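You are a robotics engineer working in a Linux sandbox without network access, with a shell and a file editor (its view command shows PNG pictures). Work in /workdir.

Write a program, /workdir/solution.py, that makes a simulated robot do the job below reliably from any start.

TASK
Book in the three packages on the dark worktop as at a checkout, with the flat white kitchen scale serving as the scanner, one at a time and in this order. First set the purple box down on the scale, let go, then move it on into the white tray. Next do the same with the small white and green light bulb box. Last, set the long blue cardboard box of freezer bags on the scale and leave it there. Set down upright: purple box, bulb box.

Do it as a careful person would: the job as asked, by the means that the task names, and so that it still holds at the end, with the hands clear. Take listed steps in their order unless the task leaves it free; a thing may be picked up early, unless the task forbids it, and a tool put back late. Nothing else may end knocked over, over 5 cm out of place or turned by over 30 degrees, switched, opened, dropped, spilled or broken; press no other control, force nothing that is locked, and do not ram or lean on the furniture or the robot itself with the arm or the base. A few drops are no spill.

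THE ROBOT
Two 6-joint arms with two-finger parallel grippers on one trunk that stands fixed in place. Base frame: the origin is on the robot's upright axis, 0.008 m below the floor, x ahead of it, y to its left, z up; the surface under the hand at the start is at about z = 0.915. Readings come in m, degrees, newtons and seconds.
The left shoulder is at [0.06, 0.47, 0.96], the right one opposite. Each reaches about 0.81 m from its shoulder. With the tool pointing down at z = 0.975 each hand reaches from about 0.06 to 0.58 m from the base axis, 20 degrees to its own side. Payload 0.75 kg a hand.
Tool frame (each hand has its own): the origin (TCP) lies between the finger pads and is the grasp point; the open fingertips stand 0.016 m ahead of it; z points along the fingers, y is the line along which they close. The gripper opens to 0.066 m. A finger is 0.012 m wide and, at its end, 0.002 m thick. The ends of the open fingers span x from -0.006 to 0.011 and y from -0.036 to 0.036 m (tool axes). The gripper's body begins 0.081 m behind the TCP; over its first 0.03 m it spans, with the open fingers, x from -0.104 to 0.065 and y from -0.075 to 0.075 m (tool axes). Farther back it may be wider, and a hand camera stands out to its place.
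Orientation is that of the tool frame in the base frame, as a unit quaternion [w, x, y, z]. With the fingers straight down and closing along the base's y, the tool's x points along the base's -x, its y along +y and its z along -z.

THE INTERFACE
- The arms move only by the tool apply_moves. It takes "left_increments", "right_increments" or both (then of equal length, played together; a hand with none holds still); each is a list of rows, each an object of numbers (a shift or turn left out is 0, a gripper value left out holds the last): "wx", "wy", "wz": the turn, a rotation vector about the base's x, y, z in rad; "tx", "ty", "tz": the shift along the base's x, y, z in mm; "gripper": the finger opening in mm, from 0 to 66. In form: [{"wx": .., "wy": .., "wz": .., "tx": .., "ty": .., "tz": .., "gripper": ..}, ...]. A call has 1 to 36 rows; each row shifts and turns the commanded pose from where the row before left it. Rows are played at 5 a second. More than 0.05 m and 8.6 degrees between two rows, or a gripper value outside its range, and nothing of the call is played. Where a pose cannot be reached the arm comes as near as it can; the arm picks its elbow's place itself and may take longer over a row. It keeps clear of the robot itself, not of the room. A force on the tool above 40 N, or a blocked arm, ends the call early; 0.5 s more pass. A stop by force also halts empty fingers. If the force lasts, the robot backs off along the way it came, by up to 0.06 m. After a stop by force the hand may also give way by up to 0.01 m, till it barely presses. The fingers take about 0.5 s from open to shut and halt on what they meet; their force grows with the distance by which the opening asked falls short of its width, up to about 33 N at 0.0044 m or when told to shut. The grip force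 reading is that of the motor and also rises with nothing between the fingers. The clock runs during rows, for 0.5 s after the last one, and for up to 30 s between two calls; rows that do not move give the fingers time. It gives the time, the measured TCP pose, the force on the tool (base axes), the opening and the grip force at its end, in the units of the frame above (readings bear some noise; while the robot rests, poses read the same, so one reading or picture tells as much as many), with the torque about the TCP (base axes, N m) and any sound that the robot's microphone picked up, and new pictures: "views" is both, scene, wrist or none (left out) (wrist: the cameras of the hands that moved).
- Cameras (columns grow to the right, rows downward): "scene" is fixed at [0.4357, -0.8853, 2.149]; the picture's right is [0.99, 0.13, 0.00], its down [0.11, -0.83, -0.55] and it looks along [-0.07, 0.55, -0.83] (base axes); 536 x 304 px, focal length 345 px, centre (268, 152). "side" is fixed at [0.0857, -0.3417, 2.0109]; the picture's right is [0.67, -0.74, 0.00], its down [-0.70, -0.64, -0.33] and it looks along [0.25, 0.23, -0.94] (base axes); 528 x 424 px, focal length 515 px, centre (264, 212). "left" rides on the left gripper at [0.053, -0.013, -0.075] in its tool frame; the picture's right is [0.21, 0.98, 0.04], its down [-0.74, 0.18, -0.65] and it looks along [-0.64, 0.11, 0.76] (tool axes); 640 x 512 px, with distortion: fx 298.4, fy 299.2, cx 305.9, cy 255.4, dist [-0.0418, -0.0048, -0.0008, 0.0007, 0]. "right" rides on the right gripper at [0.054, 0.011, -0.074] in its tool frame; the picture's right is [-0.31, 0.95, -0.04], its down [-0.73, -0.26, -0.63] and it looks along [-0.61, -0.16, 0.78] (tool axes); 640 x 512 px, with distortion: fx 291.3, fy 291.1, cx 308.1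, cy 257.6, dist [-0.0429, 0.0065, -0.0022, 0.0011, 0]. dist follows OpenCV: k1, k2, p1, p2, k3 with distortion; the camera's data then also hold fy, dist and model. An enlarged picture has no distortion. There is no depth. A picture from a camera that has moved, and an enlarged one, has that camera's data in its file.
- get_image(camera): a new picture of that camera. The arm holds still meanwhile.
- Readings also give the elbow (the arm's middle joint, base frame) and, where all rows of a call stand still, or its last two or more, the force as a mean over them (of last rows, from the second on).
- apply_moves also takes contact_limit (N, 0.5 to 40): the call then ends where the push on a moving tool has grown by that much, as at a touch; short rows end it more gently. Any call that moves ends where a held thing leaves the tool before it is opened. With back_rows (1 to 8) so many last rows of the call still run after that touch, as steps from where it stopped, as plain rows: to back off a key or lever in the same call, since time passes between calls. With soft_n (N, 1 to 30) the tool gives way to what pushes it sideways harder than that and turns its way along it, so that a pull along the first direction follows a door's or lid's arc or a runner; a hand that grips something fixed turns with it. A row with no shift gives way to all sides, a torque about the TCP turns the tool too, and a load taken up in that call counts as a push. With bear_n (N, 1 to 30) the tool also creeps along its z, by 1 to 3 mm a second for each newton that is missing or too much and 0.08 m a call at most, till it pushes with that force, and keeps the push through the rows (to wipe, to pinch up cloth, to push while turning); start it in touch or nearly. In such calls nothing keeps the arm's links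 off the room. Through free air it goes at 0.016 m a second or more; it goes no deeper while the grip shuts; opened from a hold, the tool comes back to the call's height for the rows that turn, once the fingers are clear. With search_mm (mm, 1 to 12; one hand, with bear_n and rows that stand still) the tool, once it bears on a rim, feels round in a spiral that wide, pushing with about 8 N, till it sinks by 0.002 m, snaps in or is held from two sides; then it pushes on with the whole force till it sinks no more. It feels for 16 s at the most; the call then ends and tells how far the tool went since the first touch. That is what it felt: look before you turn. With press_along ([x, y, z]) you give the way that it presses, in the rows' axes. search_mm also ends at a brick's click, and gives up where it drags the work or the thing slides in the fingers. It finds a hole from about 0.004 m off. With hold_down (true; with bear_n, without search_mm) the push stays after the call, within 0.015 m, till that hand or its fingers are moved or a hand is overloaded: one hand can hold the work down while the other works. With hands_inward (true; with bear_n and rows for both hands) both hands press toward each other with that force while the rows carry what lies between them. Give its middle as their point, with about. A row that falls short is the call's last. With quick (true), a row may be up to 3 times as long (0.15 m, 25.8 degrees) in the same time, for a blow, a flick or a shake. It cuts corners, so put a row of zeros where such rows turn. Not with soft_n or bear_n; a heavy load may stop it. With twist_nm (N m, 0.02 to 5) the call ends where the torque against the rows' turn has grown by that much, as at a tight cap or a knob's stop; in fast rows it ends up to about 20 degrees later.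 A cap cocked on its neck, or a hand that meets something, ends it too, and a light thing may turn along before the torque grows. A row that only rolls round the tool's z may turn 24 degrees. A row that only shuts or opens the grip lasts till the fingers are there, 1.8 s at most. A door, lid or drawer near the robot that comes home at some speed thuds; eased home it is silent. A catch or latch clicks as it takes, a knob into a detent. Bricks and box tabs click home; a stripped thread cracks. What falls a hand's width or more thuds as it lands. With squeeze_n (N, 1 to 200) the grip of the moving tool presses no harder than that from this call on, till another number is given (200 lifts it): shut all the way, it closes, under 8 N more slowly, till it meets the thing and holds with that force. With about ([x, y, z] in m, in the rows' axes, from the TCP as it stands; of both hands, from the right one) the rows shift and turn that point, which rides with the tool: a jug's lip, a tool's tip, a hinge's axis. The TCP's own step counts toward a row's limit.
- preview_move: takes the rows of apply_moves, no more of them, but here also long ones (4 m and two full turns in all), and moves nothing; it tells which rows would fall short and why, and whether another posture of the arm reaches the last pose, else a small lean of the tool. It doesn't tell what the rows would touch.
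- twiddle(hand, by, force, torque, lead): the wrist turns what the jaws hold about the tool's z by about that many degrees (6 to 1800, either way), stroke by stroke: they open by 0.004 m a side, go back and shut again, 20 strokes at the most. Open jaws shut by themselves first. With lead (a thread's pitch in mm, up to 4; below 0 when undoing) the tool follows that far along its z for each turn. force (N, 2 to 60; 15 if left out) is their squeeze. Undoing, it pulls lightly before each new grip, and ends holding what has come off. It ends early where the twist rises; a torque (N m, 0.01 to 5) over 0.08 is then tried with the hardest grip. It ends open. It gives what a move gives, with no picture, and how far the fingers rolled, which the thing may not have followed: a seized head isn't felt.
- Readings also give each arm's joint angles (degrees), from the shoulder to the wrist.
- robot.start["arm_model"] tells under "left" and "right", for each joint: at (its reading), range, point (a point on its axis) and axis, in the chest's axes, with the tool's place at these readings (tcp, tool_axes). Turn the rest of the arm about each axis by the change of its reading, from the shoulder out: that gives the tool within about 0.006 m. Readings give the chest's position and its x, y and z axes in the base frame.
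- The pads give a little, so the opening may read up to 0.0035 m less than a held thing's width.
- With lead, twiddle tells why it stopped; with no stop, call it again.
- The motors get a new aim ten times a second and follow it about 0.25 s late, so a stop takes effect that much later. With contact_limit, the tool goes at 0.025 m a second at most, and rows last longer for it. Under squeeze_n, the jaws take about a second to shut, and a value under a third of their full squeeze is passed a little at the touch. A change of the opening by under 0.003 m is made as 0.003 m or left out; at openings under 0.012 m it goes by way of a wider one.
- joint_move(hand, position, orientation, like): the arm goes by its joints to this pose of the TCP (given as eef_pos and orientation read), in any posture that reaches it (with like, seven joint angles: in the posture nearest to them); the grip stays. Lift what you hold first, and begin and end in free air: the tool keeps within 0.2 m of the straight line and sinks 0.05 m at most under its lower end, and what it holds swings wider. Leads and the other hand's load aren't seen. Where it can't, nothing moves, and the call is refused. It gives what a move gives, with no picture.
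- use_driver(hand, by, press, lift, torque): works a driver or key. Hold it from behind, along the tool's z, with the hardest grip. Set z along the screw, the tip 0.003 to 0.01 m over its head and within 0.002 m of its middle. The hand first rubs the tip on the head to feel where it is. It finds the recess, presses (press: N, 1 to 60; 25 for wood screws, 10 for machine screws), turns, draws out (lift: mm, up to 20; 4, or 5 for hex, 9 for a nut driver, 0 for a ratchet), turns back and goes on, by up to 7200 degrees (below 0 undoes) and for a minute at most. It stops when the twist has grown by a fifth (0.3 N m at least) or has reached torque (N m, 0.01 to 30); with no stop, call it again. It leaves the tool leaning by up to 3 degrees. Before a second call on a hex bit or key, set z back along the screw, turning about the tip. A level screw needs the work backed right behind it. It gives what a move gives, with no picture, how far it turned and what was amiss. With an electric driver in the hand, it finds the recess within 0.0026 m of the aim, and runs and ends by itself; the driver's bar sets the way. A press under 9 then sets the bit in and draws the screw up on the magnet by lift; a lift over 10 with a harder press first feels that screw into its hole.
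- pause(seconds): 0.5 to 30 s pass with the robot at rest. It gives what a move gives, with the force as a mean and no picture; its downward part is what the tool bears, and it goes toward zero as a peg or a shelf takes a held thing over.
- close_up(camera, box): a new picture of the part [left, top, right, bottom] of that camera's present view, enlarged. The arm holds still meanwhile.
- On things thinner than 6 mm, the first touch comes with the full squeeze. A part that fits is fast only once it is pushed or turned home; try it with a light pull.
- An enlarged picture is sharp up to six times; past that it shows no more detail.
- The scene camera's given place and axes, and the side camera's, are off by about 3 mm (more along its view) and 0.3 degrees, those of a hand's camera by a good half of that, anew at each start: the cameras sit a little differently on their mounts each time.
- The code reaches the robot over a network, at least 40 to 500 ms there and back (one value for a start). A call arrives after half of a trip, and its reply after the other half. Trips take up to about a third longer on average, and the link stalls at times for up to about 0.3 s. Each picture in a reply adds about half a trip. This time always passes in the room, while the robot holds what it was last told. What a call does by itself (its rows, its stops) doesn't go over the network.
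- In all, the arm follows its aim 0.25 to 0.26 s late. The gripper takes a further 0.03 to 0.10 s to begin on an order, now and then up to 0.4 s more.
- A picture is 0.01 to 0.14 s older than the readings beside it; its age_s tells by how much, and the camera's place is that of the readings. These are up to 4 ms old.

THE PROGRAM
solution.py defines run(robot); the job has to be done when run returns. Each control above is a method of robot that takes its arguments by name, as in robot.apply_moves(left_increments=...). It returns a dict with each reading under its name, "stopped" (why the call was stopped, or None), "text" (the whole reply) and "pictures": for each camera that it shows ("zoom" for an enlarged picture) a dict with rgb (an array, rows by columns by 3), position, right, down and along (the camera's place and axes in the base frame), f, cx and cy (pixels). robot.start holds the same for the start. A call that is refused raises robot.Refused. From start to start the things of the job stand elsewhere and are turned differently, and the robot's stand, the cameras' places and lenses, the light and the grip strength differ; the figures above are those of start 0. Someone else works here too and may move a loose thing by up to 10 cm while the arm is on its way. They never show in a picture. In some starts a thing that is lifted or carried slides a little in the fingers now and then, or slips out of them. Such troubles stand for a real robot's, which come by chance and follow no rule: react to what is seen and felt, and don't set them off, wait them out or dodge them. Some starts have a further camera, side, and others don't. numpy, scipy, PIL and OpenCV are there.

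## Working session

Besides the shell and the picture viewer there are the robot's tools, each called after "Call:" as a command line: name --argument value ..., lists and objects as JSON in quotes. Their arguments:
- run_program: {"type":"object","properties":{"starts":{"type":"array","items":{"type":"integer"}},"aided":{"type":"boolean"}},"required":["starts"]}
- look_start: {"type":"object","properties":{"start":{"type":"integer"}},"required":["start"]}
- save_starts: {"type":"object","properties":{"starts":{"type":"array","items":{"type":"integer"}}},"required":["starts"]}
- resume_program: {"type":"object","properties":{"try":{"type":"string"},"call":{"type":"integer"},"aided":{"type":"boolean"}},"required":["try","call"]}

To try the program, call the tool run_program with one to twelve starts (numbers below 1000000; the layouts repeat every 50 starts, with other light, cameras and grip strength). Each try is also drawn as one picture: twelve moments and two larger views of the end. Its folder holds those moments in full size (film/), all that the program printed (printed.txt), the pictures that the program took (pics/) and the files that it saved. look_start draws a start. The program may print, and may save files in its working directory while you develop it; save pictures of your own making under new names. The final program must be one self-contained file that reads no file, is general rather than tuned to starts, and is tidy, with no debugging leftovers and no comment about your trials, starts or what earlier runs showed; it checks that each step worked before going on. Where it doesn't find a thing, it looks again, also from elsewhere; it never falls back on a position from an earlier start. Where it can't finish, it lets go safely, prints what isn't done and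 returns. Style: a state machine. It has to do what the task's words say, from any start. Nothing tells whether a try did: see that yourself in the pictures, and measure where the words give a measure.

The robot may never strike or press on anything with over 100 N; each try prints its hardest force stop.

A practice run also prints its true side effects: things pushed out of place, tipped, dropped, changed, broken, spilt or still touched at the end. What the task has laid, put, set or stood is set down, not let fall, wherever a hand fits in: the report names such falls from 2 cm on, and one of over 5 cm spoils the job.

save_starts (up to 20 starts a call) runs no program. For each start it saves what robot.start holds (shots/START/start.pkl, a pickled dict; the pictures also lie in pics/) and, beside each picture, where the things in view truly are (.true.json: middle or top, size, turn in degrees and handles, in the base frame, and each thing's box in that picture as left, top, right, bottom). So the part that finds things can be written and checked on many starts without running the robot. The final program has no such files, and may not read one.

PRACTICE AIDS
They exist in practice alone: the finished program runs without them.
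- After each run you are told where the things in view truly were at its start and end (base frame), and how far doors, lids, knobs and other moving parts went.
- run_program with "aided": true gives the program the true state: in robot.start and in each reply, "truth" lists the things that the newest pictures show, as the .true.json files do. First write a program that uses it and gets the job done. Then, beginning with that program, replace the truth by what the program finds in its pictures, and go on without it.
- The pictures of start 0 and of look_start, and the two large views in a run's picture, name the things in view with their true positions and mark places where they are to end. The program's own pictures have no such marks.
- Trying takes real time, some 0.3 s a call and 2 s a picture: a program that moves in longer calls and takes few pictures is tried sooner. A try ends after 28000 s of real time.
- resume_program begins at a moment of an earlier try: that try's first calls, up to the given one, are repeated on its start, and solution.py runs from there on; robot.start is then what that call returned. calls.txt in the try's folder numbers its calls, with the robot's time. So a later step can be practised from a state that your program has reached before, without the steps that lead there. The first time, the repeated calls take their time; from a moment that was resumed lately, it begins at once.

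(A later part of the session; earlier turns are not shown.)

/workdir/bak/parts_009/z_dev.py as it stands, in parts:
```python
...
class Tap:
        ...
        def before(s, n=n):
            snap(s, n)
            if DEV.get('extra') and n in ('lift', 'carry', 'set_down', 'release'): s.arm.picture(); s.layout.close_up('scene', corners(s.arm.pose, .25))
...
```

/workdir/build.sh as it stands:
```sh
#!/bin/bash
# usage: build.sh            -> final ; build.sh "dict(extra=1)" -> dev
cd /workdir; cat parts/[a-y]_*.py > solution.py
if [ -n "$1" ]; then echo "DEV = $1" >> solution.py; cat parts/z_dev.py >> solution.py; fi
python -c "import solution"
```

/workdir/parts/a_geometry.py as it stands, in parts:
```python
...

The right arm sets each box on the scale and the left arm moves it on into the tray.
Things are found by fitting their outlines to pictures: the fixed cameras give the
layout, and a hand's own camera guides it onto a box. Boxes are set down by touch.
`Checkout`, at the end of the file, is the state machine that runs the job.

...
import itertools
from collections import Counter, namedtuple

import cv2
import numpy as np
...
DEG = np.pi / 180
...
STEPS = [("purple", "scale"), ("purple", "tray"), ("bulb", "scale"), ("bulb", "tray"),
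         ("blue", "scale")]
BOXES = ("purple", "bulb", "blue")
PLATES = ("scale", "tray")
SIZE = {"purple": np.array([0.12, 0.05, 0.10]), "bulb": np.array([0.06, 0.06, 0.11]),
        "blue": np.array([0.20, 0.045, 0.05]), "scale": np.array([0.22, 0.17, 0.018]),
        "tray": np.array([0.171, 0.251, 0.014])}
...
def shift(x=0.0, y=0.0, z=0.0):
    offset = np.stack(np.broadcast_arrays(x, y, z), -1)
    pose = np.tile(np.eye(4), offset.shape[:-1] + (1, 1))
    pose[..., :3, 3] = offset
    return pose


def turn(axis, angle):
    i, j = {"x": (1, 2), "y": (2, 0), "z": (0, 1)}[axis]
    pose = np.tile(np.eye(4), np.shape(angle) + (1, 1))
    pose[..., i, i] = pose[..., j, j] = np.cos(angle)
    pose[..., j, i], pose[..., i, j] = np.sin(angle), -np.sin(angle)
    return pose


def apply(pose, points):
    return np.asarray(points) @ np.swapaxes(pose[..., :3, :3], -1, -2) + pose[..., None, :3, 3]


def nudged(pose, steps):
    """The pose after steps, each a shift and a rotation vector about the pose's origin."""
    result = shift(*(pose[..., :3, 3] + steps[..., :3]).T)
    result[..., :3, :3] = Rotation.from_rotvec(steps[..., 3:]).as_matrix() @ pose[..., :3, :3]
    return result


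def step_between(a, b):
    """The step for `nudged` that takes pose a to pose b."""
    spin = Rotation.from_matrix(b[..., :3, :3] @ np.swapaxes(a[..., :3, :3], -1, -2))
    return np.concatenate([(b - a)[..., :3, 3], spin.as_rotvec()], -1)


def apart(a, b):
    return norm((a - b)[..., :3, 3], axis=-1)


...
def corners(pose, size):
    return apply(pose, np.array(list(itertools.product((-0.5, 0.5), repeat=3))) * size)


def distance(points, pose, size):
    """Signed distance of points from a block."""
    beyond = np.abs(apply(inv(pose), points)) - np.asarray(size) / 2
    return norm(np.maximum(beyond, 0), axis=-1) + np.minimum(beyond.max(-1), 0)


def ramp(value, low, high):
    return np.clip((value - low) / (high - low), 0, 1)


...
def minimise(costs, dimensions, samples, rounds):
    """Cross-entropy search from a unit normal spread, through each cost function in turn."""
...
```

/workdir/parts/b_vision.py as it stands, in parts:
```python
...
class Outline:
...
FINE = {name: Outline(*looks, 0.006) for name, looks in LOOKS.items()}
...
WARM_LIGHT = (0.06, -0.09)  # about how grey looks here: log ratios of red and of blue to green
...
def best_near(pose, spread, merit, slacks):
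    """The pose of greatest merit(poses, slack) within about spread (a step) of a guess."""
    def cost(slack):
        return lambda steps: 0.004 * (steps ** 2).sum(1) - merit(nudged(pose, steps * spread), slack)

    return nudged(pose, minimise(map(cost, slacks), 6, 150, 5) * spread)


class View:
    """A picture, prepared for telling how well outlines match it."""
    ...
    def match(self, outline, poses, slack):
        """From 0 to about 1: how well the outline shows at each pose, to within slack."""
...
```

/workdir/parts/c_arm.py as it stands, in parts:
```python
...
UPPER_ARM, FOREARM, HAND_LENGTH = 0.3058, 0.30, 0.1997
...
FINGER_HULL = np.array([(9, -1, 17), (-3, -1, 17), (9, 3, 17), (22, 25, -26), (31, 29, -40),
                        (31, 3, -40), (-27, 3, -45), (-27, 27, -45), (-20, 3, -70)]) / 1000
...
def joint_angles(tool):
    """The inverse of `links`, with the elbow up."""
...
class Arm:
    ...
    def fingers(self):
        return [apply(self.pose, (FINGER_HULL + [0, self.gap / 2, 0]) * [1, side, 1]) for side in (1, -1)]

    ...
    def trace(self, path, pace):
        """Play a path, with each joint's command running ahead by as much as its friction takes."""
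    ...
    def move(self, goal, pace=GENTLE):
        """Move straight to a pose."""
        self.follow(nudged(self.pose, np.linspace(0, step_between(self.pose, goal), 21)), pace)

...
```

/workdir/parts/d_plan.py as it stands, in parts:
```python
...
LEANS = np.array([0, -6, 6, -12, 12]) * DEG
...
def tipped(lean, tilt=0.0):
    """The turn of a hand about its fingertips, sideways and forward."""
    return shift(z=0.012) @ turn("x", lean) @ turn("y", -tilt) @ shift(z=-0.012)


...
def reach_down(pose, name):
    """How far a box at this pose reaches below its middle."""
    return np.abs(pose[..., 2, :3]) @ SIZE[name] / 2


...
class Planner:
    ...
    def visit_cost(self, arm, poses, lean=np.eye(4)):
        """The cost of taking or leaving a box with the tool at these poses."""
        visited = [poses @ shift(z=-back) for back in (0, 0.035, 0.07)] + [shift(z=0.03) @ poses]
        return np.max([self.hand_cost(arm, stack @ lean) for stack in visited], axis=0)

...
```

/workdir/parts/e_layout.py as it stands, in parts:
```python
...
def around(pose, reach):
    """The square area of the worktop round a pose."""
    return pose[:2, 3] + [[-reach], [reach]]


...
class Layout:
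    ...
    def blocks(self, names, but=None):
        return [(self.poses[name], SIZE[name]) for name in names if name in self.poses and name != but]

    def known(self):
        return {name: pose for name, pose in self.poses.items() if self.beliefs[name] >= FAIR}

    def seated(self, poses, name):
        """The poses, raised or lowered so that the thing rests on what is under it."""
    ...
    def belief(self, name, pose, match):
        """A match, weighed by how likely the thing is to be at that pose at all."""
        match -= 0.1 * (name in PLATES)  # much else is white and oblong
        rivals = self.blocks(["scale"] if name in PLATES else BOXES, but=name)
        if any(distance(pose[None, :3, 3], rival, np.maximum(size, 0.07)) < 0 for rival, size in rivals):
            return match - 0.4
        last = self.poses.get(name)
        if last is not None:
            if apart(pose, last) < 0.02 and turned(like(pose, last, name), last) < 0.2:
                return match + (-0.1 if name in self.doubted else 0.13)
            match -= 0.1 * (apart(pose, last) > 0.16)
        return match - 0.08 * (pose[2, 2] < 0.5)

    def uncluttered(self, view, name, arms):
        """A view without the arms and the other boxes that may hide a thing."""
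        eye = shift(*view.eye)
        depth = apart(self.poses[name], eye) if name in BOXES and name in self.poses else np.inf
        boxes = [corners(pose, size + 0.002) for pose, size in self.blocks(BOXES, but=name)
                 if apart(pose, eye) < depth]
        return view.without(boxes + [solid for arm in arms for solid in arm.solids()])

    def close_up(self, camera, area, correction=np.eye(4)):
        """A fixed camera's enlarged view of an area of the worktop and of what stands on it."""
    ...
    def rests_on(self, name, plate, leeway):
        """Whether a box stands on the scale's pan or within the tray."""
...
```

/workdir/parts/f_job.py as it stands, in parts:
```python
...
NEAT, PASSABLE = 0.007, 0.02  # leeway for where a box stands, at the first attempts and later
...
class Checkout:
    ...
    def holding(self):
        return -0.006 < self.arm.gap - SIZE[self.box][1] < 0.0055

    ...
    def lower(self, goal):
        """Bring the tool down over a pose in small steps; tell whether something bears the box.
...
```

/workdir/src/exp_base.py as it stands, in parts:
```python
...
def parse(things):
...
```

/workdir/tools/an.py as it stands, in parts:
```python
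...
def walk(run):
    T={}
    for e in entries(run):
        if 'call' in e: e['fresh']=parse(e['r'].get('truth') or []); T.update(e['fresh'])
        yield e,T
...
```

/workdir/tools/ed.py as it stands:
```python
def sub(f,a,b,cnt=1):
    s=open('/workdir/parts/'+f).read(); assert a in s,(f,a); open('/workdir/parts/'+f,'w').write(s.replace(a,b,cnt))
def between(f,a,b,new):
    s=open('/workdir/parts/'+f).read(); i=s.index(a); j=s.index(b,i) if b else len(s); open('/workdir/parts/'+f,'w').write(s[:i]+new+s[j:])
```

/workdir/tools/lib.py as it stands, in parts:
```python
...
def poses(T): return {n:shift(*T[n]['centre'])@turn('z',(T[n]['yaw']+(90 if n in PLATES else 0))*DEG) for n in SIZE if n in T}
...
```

```bash
cd /workdir && cat parts/f_job.py parts/z_dev.py; cat tools/ed.py; cat tools/sum.py
```

```text
# ---------------------------------------------------------------- the state machine

ATTEMPTS = 7  # at one step
NEAT, PASSABLE = 0.007, 0.02  # leeway for where a box stands, at the first attempts and later
LEG = 0.08  # how far a box is carried between two looks at it
NEXT_SUPPORT = {"worktop": "scale", "scale": "tray"}
DETOUR = 2  # the cost of setting a box down on its way, to grip it anew
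LOOKOUTS = [(0.21, 0.25, 0), (0.22, 0.12, -25), (0.19, 0.36, 0)]  # x, y, heading of the left hand


class Checkout:
    """Each state is a method that does its part, checks it and returns the next state.

    survey -> (search) -> decide -> choose -> (inspect) -> approach -> grasp -> carry
    -> aim -> set_down -> release -> survey, and so on till `decide` finds nothing left to do.
    A state that meets Trouble leads to recover.
    """

    def __init__(self, robot):
        self.robot = robot
        self.right, self.left = self.arms = [Arm(robot, "right"), Arm(robot, "left")]
        self.layout = Layout(robot, self.arms)
        self.poses = self.layout.poses
        self.furniture = None
        self.steps = list(STEPS)
        self.attempts = Counter()
        self.missing, self.failures, self.inspected = [], [], set()
        self.box = self.origin = self.support = self.plan = self.arm = None
        self.held = None  # the grip on the box while it is in the hand
        self.placed = None  # the box and support of the last setting down
        self.complaint = None

    def run(self):
        state = self.survey
        while state:
            try:
                state = state()
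            except (Trouble, self.robot.Refused) as trouble:
                self.complaint = f"{state.__name__}: {trouble}"
                print(self.complaint)
                state = self.recover if self.may_try("recover", 3 * ATTEMPTS) else self.give_up

    # ---- helpers

    def may_try(self, what, limit=ATTEMPTS):
        self.attempts[what] += 1
        return self.attempts[what] <= limit

    def planner(self, arm=None, but=None):
        """A planner that keeps clear of the room, the other hand and all boxes but one."""
        fixed = self.furniture
        if fixed is None:
            ahead = max(0.45, apply(arm.pose, HAND_BALLS[:, :3])[:, 0].max() + 0.05)
            fixed = [(shift(z=WORKTOP - 0.36), (3, 3, 1)), (shift(ahead + 0.5), (1, 3, 4))]
        hands = [(other.pose @ shift(-0.025, 0, -0.1), (0.19, 0.15, 0.24))
                 for other in self.arms if arm and other is not arm]
        return Planner(fixed + hands, self.layout.blocks(BOXES, but), self.layout.blocks(PLATES))

    def ends(self, support):
        """The spots for the box on a support, with what each costs now and in the next move."""
        planner = self.planner(but=self.box)
        places, costs = spots(self.box, support, self.poses)
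        places, costs = options(places, costs + planner.box_cost(self.box, places))
        onward = NEXT_SUPPORT.get(support)
        if len(places) and (onward == "scale" or (self.box, onward) in self.steps):
            ends = self.ends(onward)
            later = [planner.onward_cost(arm, self.box, places, ends)
                     for arm in self.arms if len(ends.poses)]
            costs = costs + np.min(later, axis=0, initial=HOPELESS if support == "worktop" else 20)
        return options(places, costs)

    def travel(self, arm, goal):
        arm.follow(self.planner(arm).route(arm, goal), BRISK)
        if not arm.settle(goal, 0.015):
            raise Trouble(f"the {arm.name} hand did not get where it should")

    def park(self):
        for arm in self.arms:
            if apart(arm.pose, parking(arm)) > 0.03:
                self.travel(arm, parking(arm))

    def entry(self, back):
        """The tool's pose on its way onto the box, this far before the grip."""
        return self.poses[self.box] @ self.plan.grip @ shift(z=-back) @ self.plan.lean

    def sight(self, name, view, guess, spread):
        """A thing's pose as the working hand's view shows it near a guess, or None."""
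        view, spread = self.layout.uncluttered(view, name, []), np.repeat([spread, 3 * DEG], 3)
        fits = [view.fit(FINE[name], guess, spread, SLACKS[first:]) for first in (0, 1, 2)]
        pose, match = max(fits, key=lambda fit: fit[1])
        only_white_end = name == "purple" and apply(inv(pose), view.eye)[0, 2] < SIZE[name][2] / 2
        return pose if match >= (0.65 * FAIR if only_white_end else FAIR) else None

    def sight_box(self, spread, learn=False):
        """Update the box's pose by the hand's camera, after learning from where it showed."""
        arm, pose = self.arm, self.sight(self.box, self.arm.view(), self.poses[self.box], spread)
        if pose is None:
            self.layout.doubted.add(self.box)
            raise Trouble(f"the {self.box} box is not where it was")
        from_tool = inv(arm.pose) @ pose
        if learn:
            arm.learn(self.poses[self.box] @ inv(from_tool))
        self.poses[self.box] = arm.pose @ from_tool

    def require(self, condition, fault):
        """Give up this grip on the box unless a condition holds."""
        if not condition:
            self.failures.append(self.poses[self.box] @ self.plan.grip)
            raise Trouble(f"the {self.box} box {fault}")

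    def holding(self):
        return -0.006 < self.arm.gap - SIZE[self.box][1] < 0.0055

    def check_grip(self):
        if not self.holding():
            raise Trouble(f"the {self.box} box is not in the fingers")

    def slid(self):
        """Look at the box in the fingers. If it has slid, note how it is held now."""
        self.check_grip()
        arm, outline, before = self.arm, FINE[self.box], inv(self.held)
        view = arm.view(frame=arm.pose)
        _, to_beat = view.fit(outline, before, np.repeat([0.001, 0.5 * DEG], 3), SLACKS[3:])
        spread = [0.006, 0.001, 0.006, 1 * DEG, 3 * DEG, 1 * DEG]
        guesses = inv(arm.pose) @ shift(z=[-0.005, -0.02]) @ arm.pose @ before
        fits = [view.fit(outline, guess, spread, SLACKS[1:]) for guess in guesses]
        pose, match = max(fits, key=lambda fit: fit[1])
        changed = apart(inv(pose), self.held) > 0.005 or turned(pose, before) > 4 * DEG
        changed = changed and match > max(to_beat + 0.08, FAIR)
        if changed:
            self.held = inv(pose)
        self.poses[self.box] = arm.pose @ inv(self.held)
        return changed

    def choose_spot(self):
        """Choose the spot anew, for the box as it is held or else as it was gripped."""
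        planner, ends = self.planner(but=self.box), self.ends(self.support)
        for grip in (self.held, self.plan.grip):
            for spot in planner.placing(self.arm, grip, ends).poses[:1]:
                self.plan, self.held = self.plan._replace(spot=spot), grip
                return
        self.plan, self.support = self.plan._replace(spot=self.origin), "worktop"

    def aloft(self, pose):
        """The tool's pose that holds the box over this pose, at carrying height."""
        foot = pose[2, 3] - reach_down(pose, self.box)
        return shift(z=WORKTOP + CARRY_HEIGHT - foot) @ pose @ self.held

    def lower(self, goal):
        """Bring the tool down over a pose in small steps; tell whether something bears the box.

        That shows as the tool lagging behind its steps, and as more push than friction gives.
        """
        arm, lag = self.arm, 0.0
        while arm.pose[2, 3] > goal[2, 3] - 0.025:
            height = arm.pose[2, 3] - goal[2, 3]
            if height > 0.016 and lag < 0.002:
                arm.move(shift(z=height - 0.007) @ goal)
            else:
                arm.move(shift(z=-0.004) @ arm.pose)
            sunk = height + goal[2, 3] - arm.pose[2, 3]
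            lag = max(0.0, lag + 0.0034 - sunk)
            signs = lag / 0.0055 + max(0.0, arm.push - 8) / 7 * (lag > 0.001)
            if signs > 1 + max(0.0, height - 0.012) / 0.012:
                arm.move(shift(z=0.0005) @ arm.pose)
                return True
        return False

    def put_down(self):
        """Lower the box onto whatever is under it, if it is still held."""
        held, self.held = self.held, None
        if held is not None and self.holding():
            self.lower(self.layout.seated(self.arm.pose @ inv(held), self.box) @ held)
        if held is not None:
            self.poses[self.box] = self.layout.seated(self.arm.pose @ inv(held), self.box)
            self.layout.doubted.add(self.box)

    def let_go(self):
        self.arm.grip(OPENING_MM)
        if self.arm.gap < OPENING_MM / 1000 - 0.003:
            raise Trouble("the fingers did not open")
        self.held = None

    def withdraw(self, margin=0.035):
        """Draw the open hand back along its fingers till they are this far above the box.

        An arm at the end of its reach tips the hand as much as that takes.
        """
        arm, start, box = self.arm, self.arm.pose, self.poses[self.box]
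        lid = box[2, 3] + reach_down(box, self.box)
        lean, tilt = grid(np.arange(-16, 17, 2) * DEG, np.arange(-20, 21, 4) * DEG)
        for back in (0.01, 0.025, 0.045, 0.07, 0.09, 0.11):
            if (arm.pose @ shift(z=0.016))[2, 3] < lid + margin:
                poses = start @ shift(z=-back) @ tipped(lean, tilt)
                overreach = np.maximum(0, -0.1 - arm.joint_room(poses).min(-1))
                arm.move(poses[np.argmin(20 * overreach + 3 * np.abs(lean) + np.abs(tilt))])

    # ---- states

    def survey(self):
        """With the hands out of the way, see where everything is."""
        self.park()
        before = dict(self.poses)
        unsure = self.layout.survey(PLATES + ("purple", "blue", "bulb"))
        in_place = [name for name in PLATES if name in before and apart(before[name], self.poses[name]) < 0.02]
        self.missing = [name for name in unsure if name not in in_place]
        return self.search if self.missing else self.decide

    def search(self):
        """Look for what did not show well from other places, with the hands' cameras."""
        for (x, y, heading), arm in itertools.product(LOOKOUTS, self.arms):
            if self.missing:
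                lookout = [x, y * arm.side, 1.16, heading * DEG * arm.side, 0, 30 * DEG]
                self.travel(arm, tool_pose(lookout))
                self.missing = self.layout.scan(arm, self.missing)
                self.park()
        unseen = [name for name in self.missing if name not in self.layout.known()]
        if unseen:
            self.complaint = "not seen: " + ", ".join(unseen)
            print(self.complaint)
        if any(name not in self.poses or name in self.layout.doubted for name in unseen):
            return self.survey if self.may_try("search", 2) else self.give_up
        return self.decide

    def decide(self):
        """Tick off the step that is seen to be done, and take up the next."""
        if self.furniture is None:
            self.furniture = furniture(self.poses["scale"], self.poses["tray"])
        leeway = NEAT if self.attempts[self.placed] < 3 else PASSABLE
        if self.placed == self.steps[0] and self.layout.rests_on(*self.placed, leeway):
            print("done: {} box, {}".format(*self.steps.pop(0)))
        if not self.steps:
            self.steps = [end for end in dict(STEPS).items() if not self.layout.rests_on(*end, PASSABLE)]
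        if not self.steps:
            return None
        return self.choose if self.may_try(self.steps[0]) else self.give_up

    def choose(self):
        """Choose hand, grip and spot; an awkward box is set down on its way and gripped anew."""
        self.box, goal = self.steps[0]
        planner, pose, least = self.planner(but=self.box), self.poses[self.box], HOPELESS
        for detours, support in enumerate(dict.fromkeys([goal, "scale", "worktop"])):
            if least > DETOUR * detours + 1:
                ends = self.ends(support)
                for arm in self.arms:
                    plan = planner.transfer(arm, self.box, pose, ends, self.failures)
                    cost = plan.cost + DETOUR * detours * self.attempts[self.steps[0]]
                    if cost < least:
                        least, self.plan, self.arm, self.support = cost, plan, arm, support
        if least >= HOPELESS:
            raise Trouble(f"no hand can take the {self.box} box")
        return self.approach if self.arm in self.inspected else self.inspect

    def inspect(self):
        """Hold the open hand over the white scale or tray, to calibrate its camera and arm."""
        arm, name = self.arm, self.steps[0][1]
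        plate = self.poses[name]
        self.inspected.add(arm)
        toward = (plate - arm.shoulder)[:2, 3]
        back, tilt = grid(np.arange(0.06, 0.25, 0.02), np.arange(0, 31, 5) * DEG)
        stands = (shift(*plate[:3, 3]) @ turn("z", np.arctan2(toward[1], toward[0]))
                  @ shift(-back, 0, 0.16) @ turn("y", np.pi - tilt))
        aside = np.arctan2(back, 0.145) - tilt - 27 * DEG
        costs = self.planner(arm).hand_cost(arm, stands) + 20 * aside ** 2 + back
        self.travel(arm, stands[np.argmin(costs)])
        picture = arm.picture()
        arm.find_fingertips(picture)
        view = self.layout.uncluttered(arm.view(picture), name, [])
        guess = self.layout.seek(view, name, around(plate, 0.06), LOOSE)[0].pose
        pose = self.sight(name, view, like(guess, plate, name), 0.01)
        if pose is not None:
            arm.learn(plate @ inv(pose) @ arm.pose)
        return self.choose

    def approach(self):
        """Bring the hand before the box, and make sure that the box is still there."""
        mouth, standoff = way_in(self.box, self.plan.grip)
        backs = np.linspace(mouth + 0.01, standoff, 6)
        back = backs[np.argmin(self.arm.strain(self.entry(backs)) - 100 * backs)]
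        self.travel(self.arm, self.entry(back))
        self.sight_box(0.01, learn=True)
        return self.grasp

    def grasp(self):
        """Line the fingertips up by sight, slide them over the box and shut them."""
        arm, (mouth, _) = self.arm, way_in(self.box, self.plan.grip)
        play = OPENING_MM / 1000 - SIZE[self.box][1]
        tolerance = np.array([0.004, min(0.003, play / 6), 0.003])
        before = self.entry(mouth + 0.008)
        self.require(arm.joint_room(before).min() > -0.25, "is out of reach")
        arm.settle(shift(z=max(0.0, (before - arm.pose)[2, 3])) @ arm.pose, 0.003)
        arm.move(before)
        for looks_left in (3, 2, 1, 0):
            arm.settle(self.entry(mouth), tolerance, tries=5)
            self.sight_box(0.004)
            miss = arm.miss(self.entry(mouth))
            if (miss < 1.3 * tolerance).all():
                break
            self.require(looks_left and miss.max() < 0.008, "does not line up with the hand")
        for back in [mouth - 0.004, *np.linspace(mouth - 0.012, 0, int(mouth / 0.012))]:
            arm.move(self.entry(back))
            self.require(arm.settle(self.entry(back), 0.004, tries=1), "stops the fingers")
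        arm.grip(0)
        self.check_grip()
        self.held, self.origin, self.placed = self.plan.grip, self.poses[self.box], None
        self.attempts["carry"] = 0
        return self.carry

    def carry(self):
        """Lift the box a little and take it over its spot, watching that it does not slide."""
        arm = self.arm
        if not self.may_try("carry"):
            raise Trouble(f"the {self.box} box cannot be carried")
        arm.settle(self.aloft(arm.pose @ inv(self.held)), 0.004)
        goal = self.aloft(self.plan.spot)
        path = self.planner(arm, but=self.box).route(arm, goal, self.box, self.held)
        along = mileage(path)
        stops = np.searchsorted(along, np.linspace(0, along[-1], int(along[-1] / LEG) + 2))
        legs = [path[first:last + 1] for first, last in zip(stops, stops[1:])]
        while not self.slid():
            if not legs:
                return self.aim if self.support in PLATES else self.set_down
            arm.follow(legs.pop(0), STEADY)
        print(f"the {self.box} box slid in the fingers")
        self.choose_spot()
        return self.carry

    def aim(self):
        """Make sure that the scale or tray is still there."""
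        before = self.poses[self.support]
        self.layout.survey([self.support])
        if not 0.02 < apart(before, self.poses[self.support]) < 0.14:
            self.poses[self.support] = before
            return self.set_down
        print(f"the {self.support} has been moved")
        self.layout.survey([name for name in BOXES if name != self.box])
        self.choose_spot()
        return self.carry

    def set_down(self):
        """Lower the box till it stands."""
        if not self.lower(self.plan.spot @ self.held):
            raise Trouble(f"nothing bears the {self.box} box")
        self.poses[self.box] = self.plan.spot
        return self.release

    def release(self):
        """Let go, draw back and see that the box does not lean."""
        self.let_go()
        self.withdraw(0.015)
        pose = self.sight(self.box, self.arm.view(), self.plan.spot, 0.008)
        if pose is not None:
            self.poses[self.box] = pose
            if turned(pose, levelled(pose)) > 7 * DEG:
                raise Trouble(f"the {self.box} box leans")
        self.placed = (self.box, self.support)
        return self.survey

    def recover(self):
        """Carry on with a box that is still held. Failing that, let go and look afresh."""
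        if self.held is not None and self.holding() and self.may_try("carry", 4):
            return self.carry
        if self.arm:
            self.put_down()
            self.let_go()
            self.withdraw()
        return self.survey

    def give_up(self):
        """Let go safely, clear the hands away and say what is left."""
        for action in [self.put_down, self.let_go, self.withdraw] * bool(self.arm) + [self.park]:
            try:
                action()
            except (Trouble, self.robot.Refused) as trouble:
                print(trouble)
        left = "; ".join(f"{name} box to the {plate}" for name, plate in self.steps)
        print(f"Not done: {left or 'the last check'} ({self.complaint})")


def run(robot):
    Checkout(robot).run()


# ---- DEV ONLY
import pickle, time, traceback, resource
class LOG:
    f = None
    def append(e):
        LOG.f = LOG.f or open('log.pkl', 'wb'); pickle.dump(e, LOG.f); LOG.f.flush()
np.set_printoptions(precision=1, suppress=True, linewidth=190, floatmode='fixed', sign=' ')
class Tap:
    def __init__(s, robot):
        s._r = robot; s.Refused = robot.Refused; s.start = dict(robot.start)
        if DEV.get('noside'): s.start['pictures'] = {k: v for k, v in s.start['pictures'].items() if k != 'side'}
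        LOG.append(dict(call='start', kw={}, r=s.start))
    def __getattr__(s, n):
        def f(**kw):
            r = getattr(s._r, n)(**kw); LOG.append(dict(call=n, kw=kw, r=r)); return r
        return f
def wrap(cls, name, after=None, before=None):
    old = getattr(cls, name)
    def new(self, *a, **k):
        if before: before(self, *a, **k)
        out = old(self, *a, **k)
        if after: after(self, out, *a, **k)
        return out
    new.__name__ = name; setattr(cls, name, new)
def snap(s, tag):
    LOG.append(dict(state=tag, box=s.box, plate=s.support, hand=s.arm and s.arm.name, pose=s.arm and s.arm.pose, poses=dict(s.poses), held=s.held, offsets=s.arm and s.arm.offsets, shift=s.arm and s.arm.camera_shift,
                    plan=s.plan and s.plan._replace(arm=None)._asdict(), t=time.process_time(), mem=resource.getrusage(0).ru_maxrss))
for n in 'survey search decide choose inspect approach grasp carry aim set_down release recover give_up'.split():
    if hasattr(Checkout, n): wrap(Checkout, n, before=lambda s, n=n: snap(s, n))
NAMES = {id(v): k for k, v in FINE.items()}
wrap(View, 'fit', lambda s, out, o, p, *a, **k: LOG.append(dict(fit=NAMES.get(id(o), 'tips'), guess=p, pose=out[0], match=out[1], matrix=s.matrix, eye=s.eye)))
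wrap(Layout, 'accept', lambda s, out, n, g: LOG.append(dict(accept=n, ok=out, pose=g.pose, belief=g.belief)))
_learn = Arm.learn
def learn(s, p):
    o, m = s.offsets, step_between(s.pose, p); _learn(s, p); LOG.append(dict(learn=o is not s.offsets, miss=m))
Arm.learn = learn
DROPPED = set()
def drop(s):
    key = s.steps[0]; here = s.arm.pose @ inv(s.held)
    if DEV.get('drop') and key not in DROPPED and key[0] + '>' + key[1] in DEV['drop'] and apart(here, s.origin) > apart(here, s.plan.spot):
        DROPPED.add(key); print('DROP', key, here[:3, 3] * 1000)
        if DEV.get('tip'):
            mid = shift(*here[:3, 3]); sign = np.sign((inv(here) @ s.arm.shoulder)[1, 3])
            R = turn('x', -sign * 60 * DEG) if key[0] == 'blue' else turn('y', DEV['tip'] * np.sign(s.held[1, 1]) * 50 * DEG)
            s.arm.move(shift(z=.015) @ here @ R @ s.held); s.arm.grip(66); s.arm.move(shift(z=.01) @ s.arm.pose @ shift(z=-.04)); s.arm.move(shift(z=.03) @ here @ s.held)
        s.arm.grip(66); s.arm.move(s.arm.pose @ shift(z=-.012)); s.arm.grip(0)
wrap(Checkout, 'slid', before=drop)
def run(robot):
    c = Checkout(Tap(robot))
    try: c.run(); snap(c, 'end')
    except Exception: print(traceback.format_exc()[-900:])
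def sub(f,a,b,cnt=1):
    s=open('/workdir/parts/'+f).read(); assert a in s,(f,a); open('/workdir/parts/'+f,'w').write(s.replace(a,b,cnt))
def between(f,a,b,new):
    s=open('/workdir/parts/'+f).read(); i=s.index(a); j=s.index(b,i) if b else len(s); open('/workdir/parts/'+f,'w').write(s[:i]+new+s[j:])
exec(open('/workdir/tools/an.py').read().split("if __name__")[0])
# one line per run: weakest sightings, pictures, largest forces, how far bystanders moved
for run in sys.argv[1:]:
    st=None; acc={}; miss=[]; nz=0; F={}; nl=0; best=None; wr=[]; seq=''; prev={}; moves=[]; i=-1
    for e,T in walk(run):
        if 'state' in e or 'call' in e:
            if best is not None: wr.append(best); best=None
        if 'state' in e:
            st=e
            if e['state'] in('search','recover','give_up'): seq+=e['state'][:3]+' '
            if e['state']=='grasp': seq+=e['hand'][0]+e['plate'][0].upper()+' '
        if 'accept' in e:
            if e['ok']: acc[e['accept']]=min(acc.get(e['accept'],1),e['belief'])
            else: miss.append(e['accept'][:2]+('' if st['state']!='aim' else '@'))
        if 'learn' in e: nl+=not e['learn']
        if 'fit' in e and st['state'] in('approach','grasp','release'): best=max(best or 0,e['match'])
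        nz+=e.get('call')=='close_up'
        if e.get('call')=='apply_moves' and st['hand']: F[st['state']]=max(F.get(st['state'],0),e['r'][st['hand']+'_contact_force'][2])
        if 'call' in e:
            i+=1
            for n,t in e['fresh'].items():
                if n in SIZE:
                    if n in prev and not (n==st['box'] and st['state'] in('carry','aim','set_down','release')):
                        d=norm(np.subtract(t['centre'],prev[n]))
                        if d>.005: moves.append(f"{n}{d*1000:.0f}@{i}{st['state'][:3]}")
                    prev[n]=t['centre']
    print(run[9:],seq,'| beliefs',*[f'{k[:2]}{v*100:.0f}' for k,v in acc.items()],'| missed',*miss,'| zooms',nz,'unlearnt',nl,'wrist',np.round(np.sort(wr)[:3]*100).astype(int),'Fz',*[f'{F.get(k,0):.0f}' for k in('grasp','carry','set_down')],'| moved',*moves,f"| cpu {st['t']:.0f} mem {st['mem']//1000}")
```

```bash
cd /workdir && cp -r parts bak/parts_019 && awk 'length>100 {print FILENAME": "FNR": "length": "$0}' parts/[a-y]_*.py; ./build.sh; python - <<'E'
import ast,re,collections
s=open('/workdir/solution.py').read(); t=ast.parse(s)
names=collections.Counter(re.findall(r'[A-Za-z_]\w*',s))
defs=[n.name for n in ast.walk(t) if isinstance(n,(ast.FunctionDef,ast.ClassDef))]+[x.id for n in ast.walk(t) if isinstance(n,ast.Assign) for tg in n.targets for x in ast.walk(tg) if isinstance(x,ast.Name)]+[x.attr for n in ast.walk(t) if isinstance(n,ast.Assign) for tg in n.targets for x in ast.walk(tg) if isinstance(x,ast.Attribute)]
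print('once',[d for d in set(defs) if names[d]<2])
for f in ast.walk(t):
    if isinstance(f,ast.FunctionDef):
        st={x.id for x in ast.walk(f) if isinstance(x,ast.Name) and isinstance(x.ctx,ast.Store)}|{a.arg for a in f.args.args}
        ld={x.id for x in ast.walk(f) if isinstance(x,ast.Name) and isinstance(x.ctx,ast.Load)}
        if st-ld-{'_'}: print(f.name,st-ld)
E
```

```text
parts/a_geometry.py: 35: 102: SYMMETRY = {name: np.arange(0, 360, {"bulb": 90, "scale": 360}.get(name, 180)) * DEG for name in SIZE}
parts/b_vision.py: 105: 101:         return lambda steps: 0.004 * (steps ** 2).sum(1) - merit(nudged(pose, steps * spread), slack)
parts/b_vision.py: 156: 108:         red, blue = (c - np.median(np.r_[c[grey][::7], usual]) for c, usual in zip((red, blue), WARM_LIGHT))
parts/b_vision.py: 160: 101:             return ramp(np.minimum(-red, 2 * blue), 0.11, 0.29) * ramp(-red - 0.6 * blue, -0.1, 0.04)
parts/b_vision.py: 205: 102:         best = best_near(pose, spread, lambda poses, slack: self.match(outline, poses, slack), slacks)
parts/b_vision.py: 213: 102:             return sum(self.match(FINE[name], eye @ inv(eyes) @ known[name], slack) for name in known)
parts/c_arm.py: 32: 107:     return elbow, wrist, wrist @ turn("z", q[3]) @ turn("y", q[4]) @ turn("z", q[5]) @ shift(z=HAND_LENGTH)
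parts/c_arm.py: 91: 101:         return joint_angles(inv(shift(*self.offsets[6:]) @ self.shoulder) @ poses) - self.offsets[:6]
parts/c_arm.py: 115: 106:         return [apply(self.pose, (FINGER_HULL + [0, self.gap / 2, 0]) * [1, side, 1]) for side in (1, -1)]
parts/c_arm.py: 120: 106:         joints = [corners(frame, 0.065) for frame in (self.shoulder, elbow, wrist, tool @ shift(z=-0.11))]
parts/c_arm.py: 180: 109:             stopped = self.trace(nudged(path, np.linspace(step_between(path[0], start), 0, len(path))), pace)
parts/d_plan.py: 52: 102:     points = np.r_[corners(np.eye(4), SIZE[name]), outline[outline[:, 2] < 0.001 - SIZE[name][2] / 2]]
parts/d_plan.py: 105: 101:             places = np.r_[places, shift(x, y, reach_down(lying, name)) @ turn("z", heading) @ lying]
parts/d_plan.py: 170: 102:         picks = np.array([self.visit_cost(arm, pose @ holds, tipped(lean)) + (0.15 * lean / play) ** 2
parts/e_layout.py: 42: 101:         self.cameras = {name: View(pictures[name]) for name in ("side", "scene") if name in pictures}
parts/e_layout.py: 45: 103:         return [(self.poses[name], SIZE[name]) for name in names if name in self.poses and name != but]
parts/e_layout.py: 72: 105:         if any(distance(pose[None, :3, 3], rival, np.maximum(size, 0.07)) < 0 for rival, size in rivals):
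parts/e_layout.py: 116: 105:             near = self.close_up(camera, around(places[0], 0.09 + SIZE[name].max() / 2), wide.correction)
parts/e_layout.py: 141: 104:                 names = [name for name in names if not self.accept(name, self.find(camera, wide, name))]
parts/f_job.py: 205: 111:         in_place = [name for name in PLATES if name in before and apart(before[name], self.poses[name]) < 0.02]
parts/f_job.py: 233: 105:             self.steps = [end for end in dict(STEPS).items() if not self.layout.rests_on(*end, PASSABLE)]
once []
```

```bash
cd /workdir && python - <<'E'
exec(open('tools/ed.py').read())
A,B,C,D,L,F='a_geometry.py','b_vision.py','c_arm.py','d_plan.py','e_layout.py','f_job.py'
between(A,'The right arm sets each box','`Checkout`, at the end','''Each box is set down on the scale, let go of, and then gripped anew for the move into the
tray, by whichever arm suits that move. Things are found by fitting their outlines to
pictures: the fixed cameras give the layout and confirm each step, and a hand's own camera
guides it onto a box and watches the box in its fingers. Boxes are set down by touch.
''')
sub(A,'''SYMMETRY = {name: np.arange(0, 360, {"bulb": 90, "scale": 360}.get(name, 180)) * DEG for name in SIZE}''',
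'''SYMMETRY = {name: np.arange(0, 360, angle) * DEG for name, angle in
            {"purple": 180, "bulb": 90, "blue": 180, "scale": 360, "tray": 180}.items()}''')
sub(B,'''    def cost(slack):
        return lambda steps: 0.004 * (steps ** 2).sum(1) - merit(nudged(pose, steps * spread), slack)

    return nudged(pose, minimise(map(cost, slacks), 6, 150, 5) * spread)
''','''    def cost(slack, steps):
        return 0.004 * (steps ** 2).sum(1) - merit(nudged(pose, steps * spread), slack)

    return nudged(pose, minimise([partial(cost, slack) for slack in slacks], 6, 150, 5) * spread)
''')
sub(A,'from collections import Counter, namedtuple\n','from collections import Counter, namedtuple\nfrom functools import partial\n')
sub(B,'''        red, blue = (c - np.median(np.r_[c[grey][::7], usual]) for c, usual in zip((red, blue), WARM_LIGHT))
''','''        red, blue = (ratio - np.median(np.r_[ratio[grey][::7], usual])
                     for ratio, usual in zip((red, blue), WARM_LIGHT))
''')
sub(B,'''            return ramp(np.minimum(-red, 2 * blue), 0.11, 0.29) * ramp(-red - 0.6 * blue, -0.1, 0.04)
''','''            not_purple = ramp(-red - 0.6 * blue, -0.1, 0.04)
            return ramp(np.minimum(-red, 2 * blue), 0.11, 0.29) * not_purple
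''')
sub(B,'''best_near(pose, spread, lambda poses, slack: self.match(outline, poses, slack), slacks)''','''best_near(pose, spread, partial(self.match, outline), slacks)''')
sub(B,'''            return sum(self.match(FINE[name], eye @ inv(eyes) @ known[name], slack) for name in known)
''','''            return sum(self.match(FINE[name], eye @ inv(eyes) @ pose, slack)
                       for name, pose in known.items())
''')
sub(C,'''    return elbow, wrist, wrist @ turn("z", q[3]) @ turn("y", q[4]) @ turn("z", q[5]) @ shift(z=HAND_LENGTH)
''','''    tool = wrist @ turn("z", q[3]) @ turn("y", q[4]) @ turn("z", q[5]) @ shift(z=HAND_LENGTH)
    return elbow, wrist, tool
''')
sub(C,'''        return joint_angles(inv(shift(*self.offsets[6:]) @ self.shoulder) @ poses) - self.offsets[:6]
''','''        """The joint readings at which the tool truly has these poses."""
        shoulder = shift(*self.offsets[6:]) @ self.shoulder
        return joint_angles(inv(shoulder) @ poses) - self.offsets[:6]
''')
sub(C,'''        return [apply(self.pose, (FINGER_HULL + [0, self.gap / 2, 0]) * [1, side, 1]) for side in (1, -1)]
''','''        finger = FINGER_HULL + [0, self.gap / 2, 0]
        return [apply(self.pose, finger * [1, side, 1]) for side in (1, -1)]
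''')
sub(C,'''        joints = [corners(frame, 0.065) for frame in (self.shoulder, elbow, wrist, tool @ shift(z=-0.11))]
''','''        joints = [corners(frame, 0.065)
                  for frame in (self.shoulder, elbow, wrist, tool @ shift(z=-0.11))]
''')
sub(C,'''            stopped = self.trace(nudged(path, np.linspace(step_between(path[0], start), 0, len(path))), pace)
''','''            joined = nudged(path, np.linspace(step_between(path[0], start), 0, len(path)))
            stopped = self.trace(joined, pace)
''')
sub(D,'''    points = np.r_[corners(np.eye(4), SIZE[name]), outline[outline[:, 2] < 0.001 - SIZE[name][2] / 2]]
''','''    foot = outline[outline[:, 2] < 0.001 - SIZE[name][2] / 2]
    points = np.r_[corners(np.eye(4), SIZE[name]), foot]
''')
sub(D,'''            places = np.r_[places, shift(x, y, reach_down(lying, name)) @ turn("z", heading) @ lying]
''','''            turned_round = shift(x, y, reach_down(lying, name)) @ turn("z", heading) @ lying
            places = np.r_[places, turned_round]
''')
sub(D,'''        picks = np.array([self.visit_cost(arm, pose @ holds, tipped(lean)) + (0.15 * lean / play) ** 2
                          for lean in LEANS])
''','''        picks = np.array([self.visit_cost(arm, pose @ holds, tipped(lean))
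                          + (0.15 * lean / play) ** 2 for lean in LEANS])
''')
sub(L,'''        self.cameras = {name: View(pictures[name]) for name in ("side", "scene") if name in pictures}
''','''        self.cameras = {name: View(pictures[name])
                        for name in ("side", "scene") if name in pictures}
''')
sub(L,'''        return [(self.poses[name], SIZE[name]) for name in names if name in self.poses and name != but]
''','''        return [(self.poses[name], SIZE[name])
                for name in names if name in self.poses and name != but]
''')
sub(L,'''        rivals = self.blocks(["scale"] if name in PLATES else BOXES, but=name)
        if any(distance(pose[None, :3, 3], rival, np.maximum(size, 0.07)) < 0 for rival, size in rivals):
            return match - 0.4
''','''        for rival, size in self.blocks(["scale"] if name in PLATES else BOXES, but=name):
            if distance(pose[None, :3, 3], rival, np.maximum(size, 0.07)) < 0:
                return match - 0.4
''')
sub(L,'''            near = self.close_up(camera, around(places[0], 0.09 + SIZE[name].max() / 2), wide.correction)
            near = self.uncluttered(near, name, self.arms)
''','''            area = around(places[0], 0.09 + SIZE[name].max() / 2)
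            near = self.uncluttered(self.close_up(camera, area, wide.correction), name, self.arms)
''')
sub(F,'''        in_place = [name for name in PLATES if name in before and apart(before[name], self.poses[name]) < 0.02]
''','''        in_place = [name for name in PLATES
                    if name in before and apart(before[name], self.poses[name]) < 0.02]
''')
sub(F,'''        if not self.steps:
            self.steps = [end for end in dict(STEPS).items() if not self.layout.rests_on(*end, PASSABLE)]
''','''        if not self.steps:  # each box must still be where it is to end
            self.steps = [end for end in dict(STEPS).items()
                          if not self.layout.rests_on(*end, PASSABLE)]
''')
sub(F,'''print(f"Not done: {left or 'the last check'} ({self.complaint})")''','''print(f"Not done: {left} ({self.complaint})")''')
sub(F,'''"""Update the box's pose by the hand's camera, after learning from where it showed."""''','''"""Update the box's pose by the hand's camera; with learn, the arm's offsets first."""''')
sub(F,'''        held, self.held = self.held, None
        if held is not None and self.holding():
            self.lower(self.layout.seated(self.arm.pose @ inv(held), self.box) @ held)
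        if held is not None:
            self.poses[self.box] = self.layout.seated(self.arm.pose @ inv(held), self.box)
            self.layout.doubted.add(self.box)
''','''        held, self.held = self.held, None
        if held is None:
            return
        if self.holding():
            self.lower(self.layout.seated(self.arm.pose @ inv(held), self.box) @ held)
        self.poses[self.box] = self.layout.seated(self.arm.pose @ inv(held), self.box)
        self.layout.doubted.add(self.box)
''')
E
awk 'length>100 {print FILENAME": "FNR": "length": "$0}' parts/[a-y]_*.py; ./build.sh "dict()" && echo ok
```

```text
parts/e_layout.py: 143: 104:                 names = [name for name in names if not self.accept(name, self.find(camera, wide, name))]
ok
```

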